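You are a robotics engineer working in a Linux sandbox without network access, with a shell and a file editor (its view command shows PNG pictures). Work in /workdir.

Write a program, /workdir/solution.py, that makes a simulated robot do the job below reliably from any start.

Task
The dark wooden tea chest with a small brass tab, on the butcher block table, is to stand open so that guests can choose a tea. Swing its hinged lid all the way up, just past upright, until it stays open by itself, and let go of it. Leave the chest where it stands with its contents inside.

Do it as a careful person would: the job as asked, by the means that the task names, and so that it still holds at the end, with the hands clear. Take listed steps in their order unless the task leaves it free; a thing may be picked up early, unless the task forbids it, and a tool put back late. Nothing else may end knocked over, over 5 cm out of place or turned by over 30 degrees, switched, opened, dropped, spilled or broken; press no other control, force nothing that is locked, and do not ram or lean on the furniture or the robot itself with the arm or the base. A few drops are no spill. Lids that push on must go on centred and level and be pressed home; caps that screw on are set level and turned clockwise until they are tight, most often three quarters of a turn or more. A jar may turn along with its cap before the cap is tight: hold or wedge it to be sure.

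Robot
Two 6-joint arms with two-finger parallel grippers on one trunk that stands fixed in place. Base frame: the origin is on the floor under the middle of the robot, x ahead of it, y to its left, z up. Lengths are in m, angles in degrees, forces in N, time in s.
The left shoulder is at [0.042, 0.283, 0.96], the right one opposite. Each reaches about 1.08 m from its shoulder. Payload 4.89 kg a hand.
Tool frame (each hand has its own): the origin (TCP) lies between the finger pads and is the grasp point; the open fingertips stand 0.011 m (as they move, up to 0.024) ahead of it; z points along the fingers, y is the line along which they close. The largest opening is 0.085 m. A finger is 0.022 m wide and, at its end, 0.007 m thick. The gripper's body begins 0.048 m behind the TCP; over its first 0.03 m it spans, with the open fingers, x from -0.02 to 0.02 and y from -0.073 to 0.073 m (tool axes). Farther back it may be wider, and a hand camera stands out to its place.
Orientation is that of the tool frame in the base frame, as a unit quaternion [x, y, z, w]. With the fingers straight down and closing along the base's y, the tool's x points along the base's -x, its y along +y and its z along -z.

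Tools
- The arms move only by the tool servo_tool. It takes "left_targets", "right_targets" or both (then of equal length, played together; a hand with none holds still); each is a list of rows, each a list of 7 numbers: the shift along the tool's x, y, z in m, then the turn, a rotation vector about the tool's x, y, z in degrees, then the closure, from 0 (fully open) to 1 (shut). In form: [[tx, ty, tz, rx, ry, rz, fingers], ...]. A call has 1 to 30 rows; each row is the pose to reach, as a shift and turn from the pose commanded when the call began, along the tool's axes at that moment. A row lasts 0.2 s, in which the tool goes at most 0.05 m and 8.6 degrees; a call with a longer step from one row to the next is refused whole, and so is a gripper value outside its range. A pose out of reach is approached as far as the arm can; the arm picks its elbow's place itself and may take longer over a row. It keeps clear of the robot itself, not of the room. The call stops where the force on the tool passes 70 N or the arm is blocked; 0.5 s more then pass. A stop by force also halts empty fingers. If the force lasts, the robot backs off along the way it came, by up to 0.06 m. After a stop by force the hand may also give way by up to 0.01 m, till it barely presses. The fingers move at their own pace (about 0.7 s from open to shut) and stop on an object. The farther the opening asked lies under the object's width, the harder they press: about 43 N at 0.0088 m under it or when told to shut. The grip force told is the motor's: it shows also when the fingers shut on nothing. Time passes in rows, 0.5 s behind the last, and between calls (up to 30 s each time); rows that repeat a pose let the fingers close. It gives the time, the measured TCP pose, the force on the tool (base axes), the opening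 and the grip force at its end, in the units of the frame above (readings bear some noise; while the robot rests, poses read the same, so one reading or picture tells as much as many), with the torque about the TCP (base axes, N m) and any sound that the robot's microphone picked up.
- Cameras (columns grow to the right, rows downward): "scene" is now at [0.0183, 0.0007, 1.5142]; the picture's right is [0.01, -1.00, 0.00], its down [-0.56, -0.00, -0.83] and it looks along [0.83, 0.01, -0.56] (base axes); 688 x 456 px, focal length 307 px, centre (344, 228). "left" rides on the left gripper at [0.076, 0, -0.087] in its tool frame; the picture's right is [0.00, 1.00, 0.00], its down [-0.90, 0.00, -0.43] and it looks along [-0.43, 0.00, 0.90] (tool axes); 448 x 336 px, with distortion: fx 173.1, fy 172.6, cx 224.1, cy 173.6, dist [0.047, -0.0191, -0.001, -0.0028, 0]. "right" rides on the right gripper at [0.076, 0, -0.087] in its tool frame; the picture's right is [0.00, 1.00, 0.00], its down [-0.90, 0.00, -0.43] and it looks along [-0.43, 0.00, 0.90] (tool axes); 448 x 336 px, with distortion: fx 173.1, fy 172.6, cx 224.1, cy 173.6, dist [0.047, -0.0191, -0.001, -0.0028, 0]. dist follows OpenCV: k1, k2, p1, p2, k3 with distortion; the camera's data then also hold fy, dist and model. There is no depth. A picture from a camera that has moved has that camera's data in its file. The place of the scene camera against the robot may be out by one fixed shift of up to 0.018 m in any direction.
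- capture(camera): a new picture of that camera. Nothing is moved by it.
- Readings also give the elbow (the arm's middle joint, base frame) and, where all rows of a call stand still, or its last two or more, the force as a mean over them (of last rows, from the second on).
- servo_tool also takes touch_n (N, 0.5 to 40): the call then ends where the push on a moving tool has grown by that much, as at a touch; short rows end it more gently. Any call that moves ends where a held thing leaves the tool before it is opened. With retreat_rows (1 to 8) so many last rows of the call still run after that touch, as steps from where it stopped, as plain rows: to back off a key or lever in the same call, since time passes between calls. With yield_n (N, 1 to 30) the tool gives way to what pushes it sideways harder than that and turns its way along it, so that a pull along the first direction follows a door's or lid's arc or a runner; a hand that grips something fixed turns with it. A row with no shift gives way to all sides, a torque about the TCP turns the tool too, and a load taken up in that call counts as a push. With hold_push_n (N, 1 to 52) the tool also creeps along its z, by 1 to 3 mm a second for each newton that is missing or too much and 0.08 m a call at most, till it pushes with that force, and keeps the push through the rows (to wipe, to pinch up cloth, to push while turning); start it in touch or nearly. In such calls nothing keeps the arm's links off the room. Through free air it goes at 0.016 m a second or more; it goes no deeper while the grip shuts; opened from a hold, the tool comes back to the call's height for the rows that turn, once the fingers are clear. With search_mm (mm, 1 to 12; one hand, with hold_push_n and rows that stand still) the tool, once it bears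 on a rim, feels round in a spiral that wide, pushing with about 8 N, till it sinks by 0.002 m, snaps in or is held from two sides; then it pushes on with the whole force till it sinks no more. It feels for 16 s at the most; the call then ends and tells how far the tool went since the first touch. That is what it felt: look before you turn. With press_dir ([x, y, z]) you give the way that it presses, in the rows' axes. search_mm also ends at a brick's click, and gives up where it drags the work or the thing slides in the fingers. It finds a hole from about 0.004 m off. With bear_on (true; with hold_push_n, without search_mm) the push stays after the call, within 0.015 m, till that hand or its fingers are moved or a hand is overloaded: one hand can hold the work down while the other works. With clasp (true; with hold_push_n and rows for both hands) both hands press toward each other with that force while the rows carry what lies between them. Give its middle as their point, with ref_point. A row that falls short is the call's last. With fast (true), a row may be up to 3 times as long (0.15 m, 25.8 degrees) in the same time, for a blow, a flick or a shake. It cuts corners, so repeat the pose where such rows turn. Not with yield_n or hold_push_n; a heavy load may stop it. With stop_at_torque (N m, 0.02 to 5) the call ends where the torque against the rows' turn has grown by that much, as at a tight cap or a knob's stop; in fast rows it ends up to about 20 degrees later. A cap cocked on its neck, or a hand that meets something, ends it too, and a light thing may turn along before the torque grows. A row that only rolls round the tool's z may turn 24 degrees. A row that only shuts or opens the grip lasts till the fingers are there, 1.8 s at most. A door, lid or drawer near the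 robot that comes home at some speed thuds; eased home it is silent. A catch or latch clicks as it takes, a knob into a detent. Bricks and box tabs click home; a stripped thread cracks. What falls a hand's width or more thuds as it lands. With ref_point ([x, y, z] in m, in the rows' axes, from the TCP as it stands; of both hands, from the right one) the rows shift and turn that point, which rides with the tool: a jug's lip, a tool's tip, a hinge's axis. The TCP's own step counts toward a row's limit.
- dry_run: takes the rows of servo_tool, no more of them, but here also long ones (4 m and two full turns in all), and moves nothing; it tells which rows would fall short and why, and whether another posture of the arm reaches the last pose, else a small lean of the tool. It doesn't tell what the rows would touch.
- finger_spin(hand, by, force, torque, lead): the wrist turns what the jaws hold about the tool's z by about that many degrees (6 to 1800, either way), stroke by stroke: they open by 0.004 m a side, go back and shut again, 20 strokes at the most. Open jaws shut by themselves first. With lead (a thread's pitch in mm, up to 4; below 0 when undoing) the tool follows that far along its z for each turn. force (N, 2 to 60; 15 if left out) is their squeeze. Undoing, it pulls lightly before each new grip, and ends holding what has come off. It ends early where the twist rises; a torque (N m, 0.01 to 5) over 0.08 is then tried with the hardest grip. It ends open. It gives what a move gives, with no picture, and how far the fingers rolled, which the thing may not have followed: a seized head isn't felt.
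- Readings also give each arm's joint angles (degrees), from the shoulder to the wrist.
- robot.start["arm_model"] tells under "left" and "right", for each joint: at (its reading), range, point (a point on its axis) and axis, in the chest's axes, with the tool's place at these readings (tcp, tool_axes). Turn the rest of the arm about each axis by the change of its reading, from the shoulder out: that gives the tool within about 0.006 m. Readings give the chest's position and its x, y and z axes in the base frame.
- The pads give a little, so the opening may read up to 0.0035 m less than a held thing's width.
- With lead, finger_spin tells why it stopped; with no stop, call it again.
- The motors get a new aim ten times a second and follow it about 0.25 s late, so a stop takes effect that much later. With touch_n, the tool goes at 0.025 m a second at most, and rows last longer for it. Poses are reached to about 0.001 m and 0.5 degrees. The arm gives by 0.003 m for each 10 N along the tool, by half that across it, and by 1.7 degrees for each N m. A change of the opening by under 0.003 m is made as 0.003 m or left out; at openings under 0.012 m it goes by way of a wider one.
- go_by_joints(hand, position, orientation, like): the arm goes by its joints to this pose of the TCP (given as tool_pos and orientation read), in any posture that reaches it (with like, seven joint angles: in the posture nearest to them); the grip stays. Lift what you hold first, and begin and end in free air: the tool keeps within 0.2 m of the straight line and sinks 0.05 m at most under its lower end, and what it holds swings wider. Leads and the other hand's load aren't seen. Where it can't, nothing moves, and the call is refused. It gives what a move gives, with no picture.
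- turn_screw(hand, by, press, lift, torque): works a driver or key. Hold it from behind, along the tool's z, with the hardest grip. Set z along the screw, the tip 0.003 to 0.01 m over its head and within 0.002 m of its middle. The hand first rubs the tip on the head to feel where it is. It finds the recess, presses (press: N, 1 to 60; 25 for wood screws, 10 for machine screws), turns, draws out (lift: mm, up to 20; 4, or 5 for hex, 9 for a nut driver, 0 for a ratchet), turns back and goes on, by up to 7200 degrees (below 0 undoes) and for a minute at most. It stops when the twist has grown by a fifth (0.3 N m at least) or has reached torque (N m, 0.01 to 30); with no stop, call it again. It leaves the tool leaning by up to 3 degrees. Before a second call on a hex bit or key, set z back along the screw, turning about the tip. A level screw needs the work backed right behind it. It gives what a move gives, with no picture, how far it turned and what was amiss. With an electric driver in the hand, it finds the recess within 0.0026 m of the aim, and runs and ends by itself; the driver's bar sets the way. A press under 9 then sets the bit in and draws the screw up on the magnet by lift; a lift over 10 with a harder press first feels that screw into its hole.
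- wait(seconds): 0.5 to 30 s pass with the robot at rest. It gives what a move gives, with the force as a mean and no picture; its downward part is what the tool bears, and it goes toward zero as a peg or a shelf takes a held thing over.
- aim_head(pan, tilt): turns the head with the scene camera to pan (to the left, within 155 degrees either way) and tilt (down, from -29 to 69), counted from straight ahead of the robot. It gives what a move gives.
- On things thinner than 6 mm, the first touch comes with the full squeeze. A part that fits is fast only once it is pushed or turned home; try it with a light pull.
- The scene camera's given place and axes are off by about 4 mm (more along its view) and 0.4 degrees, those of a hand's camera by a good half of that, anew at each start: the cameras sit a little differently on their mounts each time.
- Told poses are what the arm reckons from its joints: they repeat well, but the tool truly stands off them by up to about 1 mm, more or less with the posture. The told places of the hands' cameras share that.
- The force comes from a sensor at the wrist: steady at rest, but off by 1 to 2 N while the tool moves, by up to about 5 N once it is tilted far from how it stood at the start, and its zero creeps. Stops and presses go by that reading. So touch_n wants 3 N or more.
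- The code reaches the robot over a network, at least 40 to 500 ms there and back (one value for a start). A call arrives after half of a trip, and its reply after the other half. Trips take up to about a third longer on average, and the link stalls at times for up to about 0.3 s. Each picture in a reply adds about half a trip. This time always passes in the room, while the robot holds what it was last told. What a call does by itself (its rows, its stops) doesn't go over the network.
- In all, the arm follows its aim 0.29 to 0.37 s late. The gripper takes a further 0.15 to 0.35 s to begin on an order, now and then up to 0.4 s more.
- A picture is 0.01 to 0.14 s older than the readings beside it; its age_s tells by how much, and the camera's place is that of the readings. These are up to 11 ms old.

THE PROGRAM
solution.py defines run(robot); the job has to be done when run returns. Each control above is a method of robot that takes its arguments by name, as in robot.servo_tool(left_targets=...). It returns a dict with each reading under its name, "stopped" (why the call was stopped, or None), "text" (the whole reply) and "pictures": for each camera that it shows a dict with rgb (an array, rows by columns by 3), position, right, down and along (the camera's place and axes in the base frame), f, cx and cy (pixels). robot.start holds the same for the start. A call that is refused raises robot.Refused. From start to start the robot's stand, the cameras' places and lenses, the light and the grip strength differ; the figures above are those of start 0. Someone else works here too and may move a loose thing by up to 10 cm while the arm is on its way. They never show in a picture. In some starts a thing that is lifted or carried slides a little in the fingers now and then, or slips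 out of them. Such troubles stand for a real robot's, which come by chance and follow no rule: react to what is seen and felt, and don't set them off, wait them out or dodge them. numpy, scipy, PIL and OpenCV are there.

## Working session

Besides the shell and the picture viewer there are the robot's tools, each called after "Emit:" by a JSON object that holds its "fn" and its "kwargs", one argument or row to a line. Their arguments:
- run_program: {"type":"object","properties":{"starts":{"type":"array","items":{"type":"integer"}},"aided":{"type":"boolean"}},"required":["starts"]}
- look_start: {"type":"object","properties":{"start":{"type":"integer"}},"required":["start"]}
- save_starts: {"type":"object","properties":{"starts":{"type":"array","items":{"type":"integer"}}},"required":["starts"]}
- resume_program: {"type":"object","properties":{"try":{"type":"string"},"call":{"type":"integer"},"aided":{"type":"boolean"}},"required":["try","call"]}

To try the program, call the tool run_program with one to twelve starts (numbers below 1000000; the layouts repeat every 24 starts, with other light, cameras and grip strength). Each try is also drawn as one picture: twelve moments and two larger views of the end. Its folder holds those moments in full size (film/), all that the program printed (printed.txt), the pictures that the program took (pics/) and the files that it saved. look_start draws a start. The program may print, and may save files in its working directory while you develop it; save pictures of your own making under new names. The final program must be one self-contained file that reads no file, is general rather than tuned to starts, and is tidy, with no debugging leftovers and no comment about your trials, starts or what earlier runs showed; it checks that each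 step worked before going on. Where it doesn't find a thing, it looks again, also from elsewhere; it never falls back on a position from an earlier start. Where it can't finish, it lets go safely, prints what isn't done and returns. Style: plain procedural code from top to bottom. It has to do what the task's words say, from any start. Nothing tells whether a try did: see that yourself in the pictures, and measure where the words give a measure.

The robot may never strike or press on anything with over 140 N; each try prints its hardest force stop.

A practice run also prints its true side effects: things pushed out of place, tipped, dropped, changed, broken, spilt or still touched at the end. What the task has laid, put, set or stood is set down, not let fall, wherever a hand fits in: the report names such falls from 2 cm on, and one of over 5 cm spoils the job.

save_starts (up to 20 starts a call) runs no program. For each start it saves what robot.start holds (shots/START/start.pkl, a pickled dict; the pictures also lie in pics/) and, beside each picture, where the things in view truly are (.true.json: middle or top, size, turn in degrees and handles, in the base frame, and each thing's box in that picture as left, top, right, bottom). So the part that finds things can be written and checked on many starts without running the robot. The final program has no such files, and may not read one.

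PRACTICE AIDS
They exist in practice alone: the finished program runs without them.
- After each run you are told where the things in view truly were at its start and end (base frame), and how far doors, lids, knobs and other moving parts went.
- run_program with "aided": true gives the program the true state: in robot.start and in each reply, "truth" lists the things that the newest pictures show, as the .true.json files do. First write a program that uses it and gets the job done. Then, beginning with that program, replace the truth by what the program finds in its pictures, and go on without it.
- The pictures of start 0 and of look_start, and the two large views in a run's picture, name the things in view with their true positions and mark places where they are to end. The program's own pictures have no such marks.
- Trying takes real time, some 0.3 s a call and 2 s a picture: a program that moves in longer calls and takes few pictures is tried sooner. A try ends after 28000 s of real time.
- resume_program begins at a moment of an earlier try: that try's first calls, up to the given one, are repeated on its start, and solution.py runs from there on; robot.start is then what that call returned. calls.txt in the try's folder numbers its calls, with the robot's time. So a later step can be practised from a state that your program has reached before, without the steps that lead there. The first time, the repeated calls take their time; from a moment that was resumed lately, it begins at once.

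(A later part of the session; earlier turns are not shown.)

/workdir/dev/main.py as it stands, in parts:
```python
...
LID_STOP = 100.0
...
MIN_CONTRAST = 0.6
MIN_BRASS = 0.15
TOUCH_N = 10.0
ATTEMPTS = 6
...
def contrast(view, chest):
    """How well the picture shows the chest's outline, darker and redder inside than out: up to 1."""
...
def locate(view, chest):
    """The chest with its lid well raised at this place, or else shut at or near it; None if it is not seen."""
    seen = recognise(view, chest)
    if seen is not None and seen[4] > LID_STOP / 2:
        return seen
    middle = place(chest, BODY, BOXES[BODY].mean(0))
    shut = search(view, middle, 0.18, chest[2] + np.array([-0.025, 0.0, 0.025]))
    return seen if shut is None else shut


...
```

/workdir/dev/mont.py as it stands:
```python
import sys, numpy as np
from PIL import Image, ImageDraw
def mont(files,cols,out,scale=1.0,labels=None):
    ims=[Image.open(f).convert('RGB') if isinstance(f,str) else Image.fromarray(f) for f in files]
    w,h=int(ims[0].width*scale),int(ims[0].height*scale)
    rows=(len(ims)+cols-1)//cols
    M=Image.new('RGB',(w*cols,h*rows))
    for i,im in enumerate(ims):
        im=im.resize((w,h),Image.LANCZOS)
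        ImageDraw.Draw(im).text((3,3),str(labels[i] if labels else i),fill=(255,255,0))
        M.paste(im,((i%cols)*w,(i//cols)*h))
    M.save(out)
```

```bash
cd /workdir && python - <<'EOF'
s=open('dev/main.py').read()
s=s.replace('''    if seen is not None and seen[4] > LID_STOP / 2:
''','''    if seen is not None and seen[4] > LID_STOP / 2 and contrast(view, seen) > SURE_CONTRAST:
''')
s=s.replace('''MIN_BRASS = 0.15
''','''SURE_CONTRAST = 0.7
MIN_BRASS = 0.15
''')
open('dev/main.py','w').write(s)
EOF
cp dev/main.py solution.py && python -c "import solution" && awk 'length>120{print FNR": "length}' solution.py; grep -n -i -E "open\(|pickle|truth|debug|print" solution.py; wc -l solution.py; sed -n 1,45p solution.py
```

```text
560:    print(f"Not done: opening the tea chest; {problem}." if problem else "The tea chest stands open.")
560 solution.py
"""Opens the tea chest.

The chest is found by its outline and its brass tab. One finger goes under the tab and carries
the lid along its arc; the other finger catches the lid past upright and eases it onto its stop.
The fingers never squeeze, so the lid cannot drag the chest along.

A chest's pose is [x, y, z, heading, lid angle]: the middle of its hinge in the base frame, the
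direction in which its front faces, and how far the lid is raised (m and degrees).
"""

import cv2
import numpy as np
from scipy.ndimage import map_coordinates, maximum_filter, uniform_filter1d
from scipy.optimize import least_squares
from scipy.spatial.transform import Rotation

UP = np.array([0.0, 0.0, 1.0])

# The chest's shape, from the middle of its hinge: x to the front, y along the hinge, z up.
BODY, LID = 0, 1
BOXES = np.array([[[0.001, -0.120, -0.045], [0.101, 0.120, 0.0]],
                  [[0.0, -0.120, 0.0], [0.102, 0.120, 0.010]]])
BEVEL = 0.002
TAB = np.array([[0.102, -0.015, 0.002], [0.118, 0.015, 0.006]])
LID_STOP = 100.0
LID_OPEN = 95.0  # from here on the lid leans back by its own weight

FULL_OPENING = 0.085
WORK_OPENING = 0.05
PAD_HALF_WIDTH = 0.011
FIRST_SLOPE = 35.0  # how steeply the fingers point down as they go under the tab
LAST_SLOPES = (55.0, 50.0, 45.0, 40.0)  # the same with the lid up; a flatter hand reaches farther
VIEWPOINTS = ((0.22, 0.15, 50.0), (0.17, 0.17, 58.0), (0.26, 0.20, 45.0))  # before the hinge, above it, slope
MIN_CONTRAST = 0.6
SURE_CONTRAST = 0.7
MIN_BRASS = 0.15
TOUCH_N = 10.0
ATTEMPTS = 6


# ---- Geometry ----

def part_axes(chest, part):
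    """The axes of the body or the lid, as columns."""
    return Rotation.from_euler("ZY", [chest[3], -chest[4] if part == LID else 0.0], degrees=True).as_matrix()
```

Emit:
{"fn": "run_program", "kwargs": {
  "starts": [48000,51361,72722,96123,120484,144845,169206,193567,217928,242289,266650,291011]
}}

```text
start 48000: the program ran to its end; ended at 40 s after 18 calls; force stops 0; side effects: none; picture: runs/017_start48000/film.png
truly, at the start (base frame, m): tea chest lid middle [0.792, -0.014, 0.959], turned to -0.0 degrees (shut 0.0, open 100.0)
truly, at the end (base frame, m): tea chest lid middle [0.838, -0.06, 1.004], turned to 100.0 degrees (shut 0.0, open 100.0); black tea sachet middle [0.737, -0.07, 0.926], turned -133.0 degrees
truly, parts that move: tea chest lid turns from 0 (shut) to 100 (open) degrees: -0 at the start, -0 to 100 on the way, 100 at the end
The tea chest stands open.

start 51361: the program ran to its end; ended at 37 s after 18 calls; force stops 0; side effects: none; picture: runs/017_start51361/film.png
truly, at the start (base frame, m): tea chest lid middle [0.792, 0.057, 0.959], turned to -0.0 degrees (shut 0.0, open 100.0)
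truly, at the end (base frame, m): tea chest lid middle [0.838, 0.01, 1.004], turned to 100.0 degrees (shut 0.0, open 100.0)
truly, parts that move: tea chest lid turns from 0 (shut) to 100 (open) degrees: -0 at the start, -0 to 100 on the way, 100 at the end
The tea chest stands open.

start 72722: the program ran to its end; ended at 35 s after 18 calls; force stops 0; side effects: none; picture: runs/017_start72722/film.png
truly, at the start (base frame, m): tea chest lid middle [0.756, 0.022, 0.959], turned to -0.0 degrees (shut 0.0, open 100.0); tea chest middle [0.757, 0.021, 0.931], turned -135.0 degrees
truly, at the end (base frame, m): tea chest lid middle [0.803, -0.025, 1.004], turned to 100.0 degrees (shut 0.0, open 100.0); black tea sachet middle [0.702, -0.034, 0.926], turned -133.0 degrees; mint sachet middle [0.757, 0.021, 0.926], turned -133.0 degrees; tea chest middle [0.757, 0.021, 0.931], turned -135.0 degrees
truly, parts that move: tea chest lid turns from 0 (shut) to 100 (open) degrees: -0 at the start, -0 to 100 on the way, 100 at the end
The tea chest stands open.

start 96123: the program ran to its end; ended at 35 s after 18 calls; force stops 0; side effects: none; picture: runs/017_start96123/film.png
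truly, at the start (base frame, m): tea chest lid middle [0.792, -0.014, 0.959], turned to -0.0 degrees (shut 0.0, open 100.0)
truly, at the end (base frame, m): tea chest lid middle [0.838, -0.06, 1.004], turned to 100.0 degrees (shut 0.0, open 100.0); black tea sachet middle [0.737, -0.07, 0.926], turned -133.0 degrees
truly, parts that move: tea chest lid turns from 0 (shut) to 100 (open) degrees: -0 at the start, -0 to 100 on the way, 100 at the end
The tea chest stands open.

start 120484: the program ran to its end; ended at 35 s after 18 calls; force stops 0; side effects: none; picture: runs/017_start120484/film.png
truly, at the start (base frame, m): tea chest lid middle [0.792, 0.057, 0.959], turned to -0.0 degrees (shut 0.0, open 100.0)
truly, at the end (base frame, m): tea chest lid middle [0.838, 0.011, 1.004], turned to 100.0 degrees (shut 0.0, open 100.0); black tea sachet middle [0.737, 0.001, 0.926], turned -133.0 degrees
truly, parts that move: tea chest lid turns from 0 (shut) to 100 (open) degrees: -0 at the start, -0 to 100 on the way, 100 at the end
The tea chest stands open.

start 144845: the program ran to its end; ended at 42 s after 18 calls; force stops 0; side effects: none; picture: runs/017_start144845/film.png
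truly, at the start (base frame, m): tea chest lid middle [0.756, 0.022, 0.959], turned to -0.0 degrees (shut 0.0, open 100.0)
truly, at the end (base frame, m): tea chest lid middle [0.803, -0.025, 1.004], turned to 100.0 degrees (shut 0.0, open 100.0)
truly, parts that move: tea chest lid turns from 0 (shut) to 100 (open) degrees: -0 at the start, -0 to 100 on the way, 100 at the end
The tea chest stands open.

start 169206: the program ran to its end; ended at 37 s after 18 calls; force stops 0; side effects: none; picture: runs/017_start169206/film.png
truly, at the start (base frame, m): tea chest lid middle [0.792, -0.014, 0.959], turned to -0.0 degrees (shut 0.0, open 100.0)
truly, at the end (base frame, m): tea chest lid middle [0.838, -0.06, 1.004], turned to 100.0 degrees (shut 0.0, open 100.0)
truly, parts that move: tea chest lid turns from 0 (shut) to 100 (open) degrees: -0 at the start, -0 to 100 on the way, 100 at the end
The tea chest stands open.

start 193567: the program ran to its end; ended at 38 s after 18 calls; force stops 0; side effects: none; picture: runs/017_start193567/film.png
truly, at the start (base frame, m): tea chest lid middle [0.792, 0.057, 0.959], turned to -0.0 degrees (shut 0.0, open 100.0)
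truly, at the end (base frame, m): tea chest lid middle [0.838, 0.01, 1.004], turned to 100.0 degrees (shut 0.0, open 100.0); black tea sachet middle [0.737, 0.001, 0.926], turned -133.0 degrees
truly, parts that move: tea chest lid turns from 0 (shut) to 100 (open) degrees: -0 at the start, -0 to 100 on the way, 100 at the end
The tea chest stands open.

start 217928: the program ran to its end; ended at 38 s after 18 calls; force stops 0; side effects: none; picture: runs/017_start217928/film.png
truly, at the start (base frame, m): tea chest lid middle [0.756, 0.022, 0.959], turned to -0.0 degrees (shut 0.0, open 100.0)
truly, at the end (base frame, m): tea chest lid middle [0.803, -0.025, 1.004], turned to 100.0 degrees (shut 0.0, open 100.0)
truly, parts that move: tea chest lid turns from 0 (shut) to 100 (open) degrees: -0 at the start, -0 to 100 on the way, 100 at the end
The tea chest stands open.

start 242289: the program ran to its end; ended at 36 s after 18 calls; force stops 0; side effects: none; picture: runs/017_start242289/film.png
truly, at the start (base frame, m): tea chest lid middle [0.792, -0.014, 0.959], turned to -0.0 degrees (shut 0.0, open 100.0)
truly, at the end (base frame, m): tea chest lid middle [0.838, -0.06, 1.004], turned to 100.0 degrees (shut 0.0, open 100.0)
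truly, parts that move: tea chest lid turns from 0 (shut) to 100 (open) degrees: -0 at the start, -0 to 100 on the way, 100 at the end
The tea chest stands open.

start 266650: the program ran to its end; ended at 35 s after 18 calls; force stops 0; side effects: none; picture: runs/017_start266650/film.png
truly, at the start (base frame, m): tea chest lid middle [0.792, 0.057, 0.959], turned to -0.0 degrees (shut 0.0, open 100.0); tea chest middle [0.792, 0.057, 0.931], turned -135.0 degrees
truly, at the end (base frame, m): tea chest lid middle [0.838, 0.01, 1.004], turned to 100.0 degrees (shut 0.0, open 100.0); black tea sachet middle [0.737, 0.001, 0.926], turned -133.0 degrees; mint sachet middle [0.793, 0.056, 0.926], turned -133.0 degrees; tea chest middle [0.793, 0.056, 0.931], turned -135.0 degrees
truly, parts that move: tea chest lid turns from 0 (shut) to 100 (open) degrees: -0 at the start, -0 to 100 on the way, 100 at the end
The tea chest stands open.

start 291011: the program ran to its end; ended at 42 s after 18 calls; force stops 0; side effects: none; picture: runs/017_start291011/film.png
truly, at the start (base frame, m): tea chest lid middle [0.756, 0.022, 0.959], turned to -0.0 degrees (shut 0.0, open 100.0); lid middle [0.82, 0.488, 1.037], turned -135.0 degrees; tea chest middle [0.757, 0.021, 0.931], turned -135.0 degrees
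truly, at the end (base frame, m): tea chest lid middle [0.803, -0.025, 1.004], turned to 100.0 degrees (shut 0.0, open 100.0); lid middle [0.82, 0.488, 1.037], turned -135.0 degrees; mint sachet middle [0.757, 0.021, 0.926], turned -133.0 degrees; tea chest middle [0.757, 0.021, 0.931], turned -135.0 degrees; black tea sachet middle [0.702, -0.034, 0.926], turned -133.0 degrees
truly, parts that move: tea chest lid turns from 0 (shut) to 100 (open) degrees: -0 at the start, -0 to 100 on the way, 100 at the end
The tea chest stands open.
```

Emit:
{"fn": "run_program", "kwargs": {
  "starts": [315372,339733,364094,388455,412816,437177,461538,485899,510260,534621,558982,583343]
}}

```text
start 315372: the program ran to its end; ended at 37 s after 18 calls; force stops 0; side effects: none; picture: runs/018_start315372/film.png
truly, at the start (base frame, m): tea chest lid middle [0.792, -0.014, 0.959], turned to -0.0 degrees (shut 0.0, open 100.0)
truly, at the end (base frame, m): tea chest lid middle [0.838, -0.06, 1.004], turned to 100.0 degrees (shut 0.0, open 100.0); black tea sachet middle [0.737, -0.07, 0.926], turned -134.0 degrees
truly, parts that move: tea chest lid turns from 0 (shut) to 100 (open) degrees: -0 at the start, -0 to 100 on the way, 100 at the end
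The tea chest stands open.

start 339733: the program ran to its end; ended at 36 s after 18 calls; force stops 0; side effects: none; picture: runs/018_start339733/film.png
truly, at the start (base frame, m): tea chest lid middle [0.792, 0.057, 0.959], turned to -0.0 degrees (shut 0.0, open 100.0)
truly, at the end (base frame, m): tea chest lid middle [0.838, 0.01, 1.004], turned to 100.0 degrees (shut 0.0, open 100.0); black tea sachet middle [0.738, 0.001, 0.926], turned -133.0 degrees
truly, parts that move: tea chest lid turns from 0 (shut) to 100 (open) degrees: -0 at the start, -0 to 100 on the way, 100 at the end
The tea chest stands open.

start 364094: the program ran to its end; ended at 39 s after 18 calls; force stops 0; side effects: none; picture: runs/018_start364094/film.png
truly, at the start (base frame, m): tea chest lid middle [0.756, 0.022, 0.959], turned to -0.0 degrees (shut 0.0, open 100.0); tea chest middle [0.757, 0.021, 0.931], turned -135.0 degrees; lid middle [0.82, 0.488, 1.037], turned -135.0 degrees
truly, at the end (base frame, m): tea chest lid middle [0.803, -0.025, 1.004], turned to 100.0 degrees (shut 0.0, open 100.0); mint sachet middle [0.757, 0.021, 0.926], turned -133.0 degrees; tea chest middle [0.757, 0.021, 0.931], turned -135.0 degrees; black tea sachet middle [0.702, -0.034, 0.926], turned -133.0 degrees; chamomile sachet middle [0.812, 0.076, 0.926], turned -135.0 degrees; lid middle [0.82, 0.488, 1.037], turned -135.0 degrees
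truly, parts that move: tea chest lid turns from 0 (shut) to 100 (open) degrees: -0 at the start, -0 to 100 on the way, 100 at the end
The tea chest stands open.

start 388455: the program ran to its end; ended at 35 s after 18 calls; force stops 0; side effects: none; picture: runs/018_start388455/film.png
truly, at the start (base frame, m): tea chest lid middle [0.792, -0.014, 0.959], turned to -0.0 degrees (shut 0.0, open 100.0)
truly, at the end (base frame, m): tea chest lid middle [0.838, -0.06, 1.004], turned to 100.0 degrees (shut 0.0, open 100.0)
truly, parts that move: tea chest lid turns from 0 (shut) to 100 (open) degrees: -0 at the start, -0 to 100 on the way, 100 at the end
The tea chest stands open.

start 412816: the program ran to its end; ended at 42 s after 18 calls; force stops 0; side effects: none; picture: runs/018_start412816/film.png
truly, at the start (base frame, m): tea chest lid middle [0.792, 0.057, 0.959], turned to -0.0 degrees (shut 0.0, open 100.0)
truly, at the end (base frame, m): tea chest lid middle [0.838, 0.011, 1.004], turned to 100.0 degrees (shut 0.0, open 100.0); black tea sachet middle [0.737, 0.001, 0.926], turned -133.0 degrees
truly, parts that move: tea chest lid turns from 0 (shut) to 100 (open) degrees: -0 at the start, -0 to 100 on the way, 100 at the end
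The tea chest stands open.

start 437177: the program ran to its end; ended at 36 s after 18 calls; force stops 0; side effects: none; picture: runs/018_start437177/film.png
truly, at the start (base frame, m): tea chest lid middle [0.756, 0.022, 0.959], turned to -0.0 degrees (shut 0.0, open 100.0); lid middle [0.82, 0.488, 1.037], turned -135.0 degrees
truly, at the end (base frame, m): tea chest lid middle [0.803, -0.025, 1.004], turned to 100.0 degrees (shut 0.0, open 100.0); lid middle [0.82, 0.488, 1.037], turned -135.0 degrees
truly, parts that move: tea chest lid turns from 0 (shut) to 100 (open) degrees: -0 at the start, -0 to 100 on the way, 100 at the end
The tea chest stands open.

start 461538: the program ran to its end; ended at 40 s after 18 calls; force stops 0; side effects: none; picture: runs/018_start461538/film.png
truly, at the start (base frame, m): tea chest lid middle [0.827, 0.022, 0.959], turned to -0.0 degrees (shut 0.0, open 100.0)
truly, at the end (base frame, m): tea chest lid middle [0.873, -0.025, 1.004], turned to 100.0 degrees (shut 0.0, open 100.0)
truly, parts that move: tea chest lid turns from 0 (shut) to 100 (open) degrees: -0 at the start, -0 to 100 on the way, 100 at the end
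The tea chest stands open.

start 485899: the program ran to its end; ended at 41 s after 18 calls; force stops 0; side effects: none; picture: runs/018_start485899/film.png
truly, at the start (base frame, m): tea chest lid middle [0.756, 0.022, 0.959], turned to -0.0 degrees (shut 0.0, open 100.0); tea chest middle [0.757, 0.021, 0.931], turned -135.0 degrees; lid middle [0.82, 0.488, 1.037], turned -135.0 degrees
truly, at the end (base frame, m): tea chest lid middle [0.803, -0.025, 1.004], turned to 100.0 degrees (shut 0.0, open 100.0); black tea sachet middle [0.702, -0.034, 0.926], turned -133.0 degrees; mint sachet middle [0.757, 0.021, 0.926], turned -133.0 degrees; tea chest middle [0.757, 0.021, 0.931], turned -135.0 degrees; chamomile sachet middle [0.812, 0.076, 0.926], turned -135.0 degrees; lid middle [0.82, 0.488, 1.037], turned -135.0 degrees
truly, parts that move: tea chest lid turns from 0 (shut) to 100 (open) degrees: -0 at the start, -0 to 100 on the way, 100 at the end
The tea chest stands open.

start 510260: the program ran to its end; ended at 36 s after 18 calls; force stops 0; side effects: none; picture: runs/018_start510260/film.png
truly, at the start (base frame, m): tea chest lid middle [0.756, 0.022, 0.959], turned to -0.0 degrees (shut 0.0, open 100.0)
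truly, at the end (base frame, m): tea chest lid middle [0.803, -0.025, 1.004], turned to 100.0 degrees (shut 0.0, open 100.0); black tea sachet middle [0.702, -0.034, 0.926], turned -133.0 degrees
truly, parts that move: tea chest lid turns from 0 (shut) to 100 (open) degrees: -0 at the start, -0 to 100 on the way, 100 at the end
The tea chest stands open.

start 534621: the program ran to its end; ended at 41 s after 18 calls; force stops 0; side effects: none; picture: runs/018_start534621/film.png
truly, at the start (base frame, m): tea chest lid middle [0.756, 0.022, 0.959], turned to -0.0 degrees (shut 0.0, open 100.0)
truly, at the end (base frame, m): tea chest lid middle [0.803, -0.025, 1.004], turned to 100.0 degrees (shut 0.0, open 100.0)
truly, parts that move: tea chest lid turns from 0 (shut) to 100 (open) degrees: -0 at the start, -0 to 100 on the way, 100 at the end
The tea chest stands open.

start 558982: the program ran to its end; ended at 40 s after 18 calls; force stops 0; side effects: none; picture: runs/018_start558982/film.png
truly, at the start (base frame, m): tea chest lid middle [0.756, 0.022, 0.959], turned to -0.0 degrees (shut 0.0, open 100.0); tea chest middle [0.757, 0.021, 0.931], turned -135.0 degrees
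truly, at the end (base frame, m): tea chest lid middle [0.803, -0.025, 1.004], turned to 100.0 degrees (shut 0.0, open 100.0); black tea sachet middle [0.702, -0.034, 0.926], turned -133.0 degrees; mint sachet middle [0.757, 0.021, 0.926], turned -133.0 degrees; tea chest middle [0.757, 0.021, 0.931], turned -135.0 degrees
truly, parts that move: tea chest lid turns from 0 (shut) to 100 (open) degrees: -0 at the start, -0 to 100 on the way, 100 at the end
The tea chest stands open.

start 583343: the program ran to its end; ended at 36 s after 18 calls; force stops 0; side effects: none; picture: runs/018_start583343/film.png
truly, at the start (base frame, m): tea chest lid middle [0.756, 0.022, 0.959], turned to -0.0 degrees (shut 0.0, open 100.0); tea chest middle [0.757, 0.021, 0.931], turned -135.0 degrees; lid middle [0.82, 0.488, 1.037], turned -135.0 degrees
truly, at the end (base frame, m): tea chest lid middle [0.803, -0.025, 1.004], turned to 100.0 degrees (shut 0.0, open 100.0); mint sachet middle [0.757, 0.021, 0.926], turned -133.0 degrees; tea chest middle [0.757, 0.021, 0.931], turned -135.0 degrees; black tea sachet middle [0.702, -0.034, 0.926], turned -133.0 degrees; lid middle [0.82, 0.488, 1.037], turned -135.0 degrees; chamomile sachet middle [0.812, 0.076, 0.926], turned -135.0 degrees
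truly, parts that move: tea chest lid turns from 0 (shut) to 100 (open) degrees: -0 at the start, -0 to 100 on the way, 100 at the end
The tea chest stands open.
```

```bash
cd /workdir && python - <<'EOF'
import sys,glob; sys.path.insert(0,'dev')
from mont import mont
import numpy as np
from PIL import Image
ds=sorted(glob.glob('runs/01[78]_start*'),key=lambda d:int(d.split('start')[1]))
ims=[np.array(Image.open(sorted(glob.glob(d+'/film/*.png'))[-1]).convert('RGB')) for d in ds]
h,w=ims[0].shape[:2]; print(len(ds),h,w,[int(d.split('start')[1])%24 for d in ds])
mont([im[0:int(h*.65),int(w*.15):int(w*.7)] for im in ims],6,'dev/m1.png',0.85,[d.split('start')[1] for d in ds])
EOF
for d in runs/01[78]_start*; do cmp $d/solution.py solution.py; done
```

```text
24 400 640 [0, 1, 2, 3, 4, 5, 6, 7, 8, 9, 10, 11, 12, 13, 14, 15, 16, 17, 18, 19, 20, 21, 22, 23]
```

View /workdir/dev/m1.png

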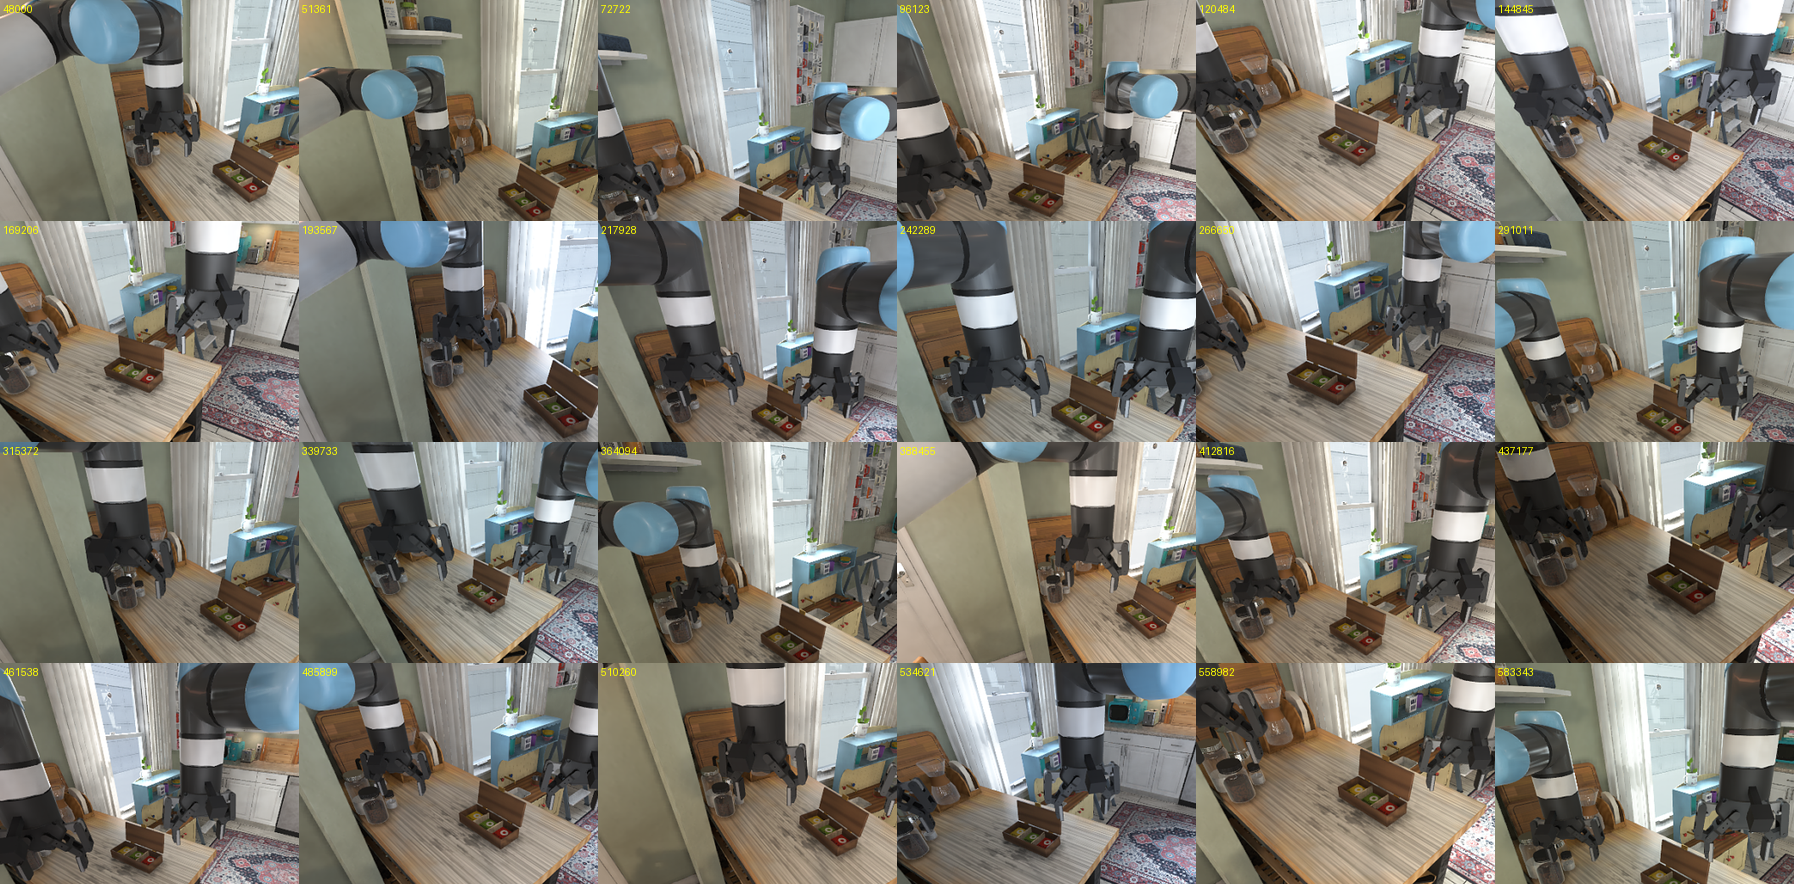

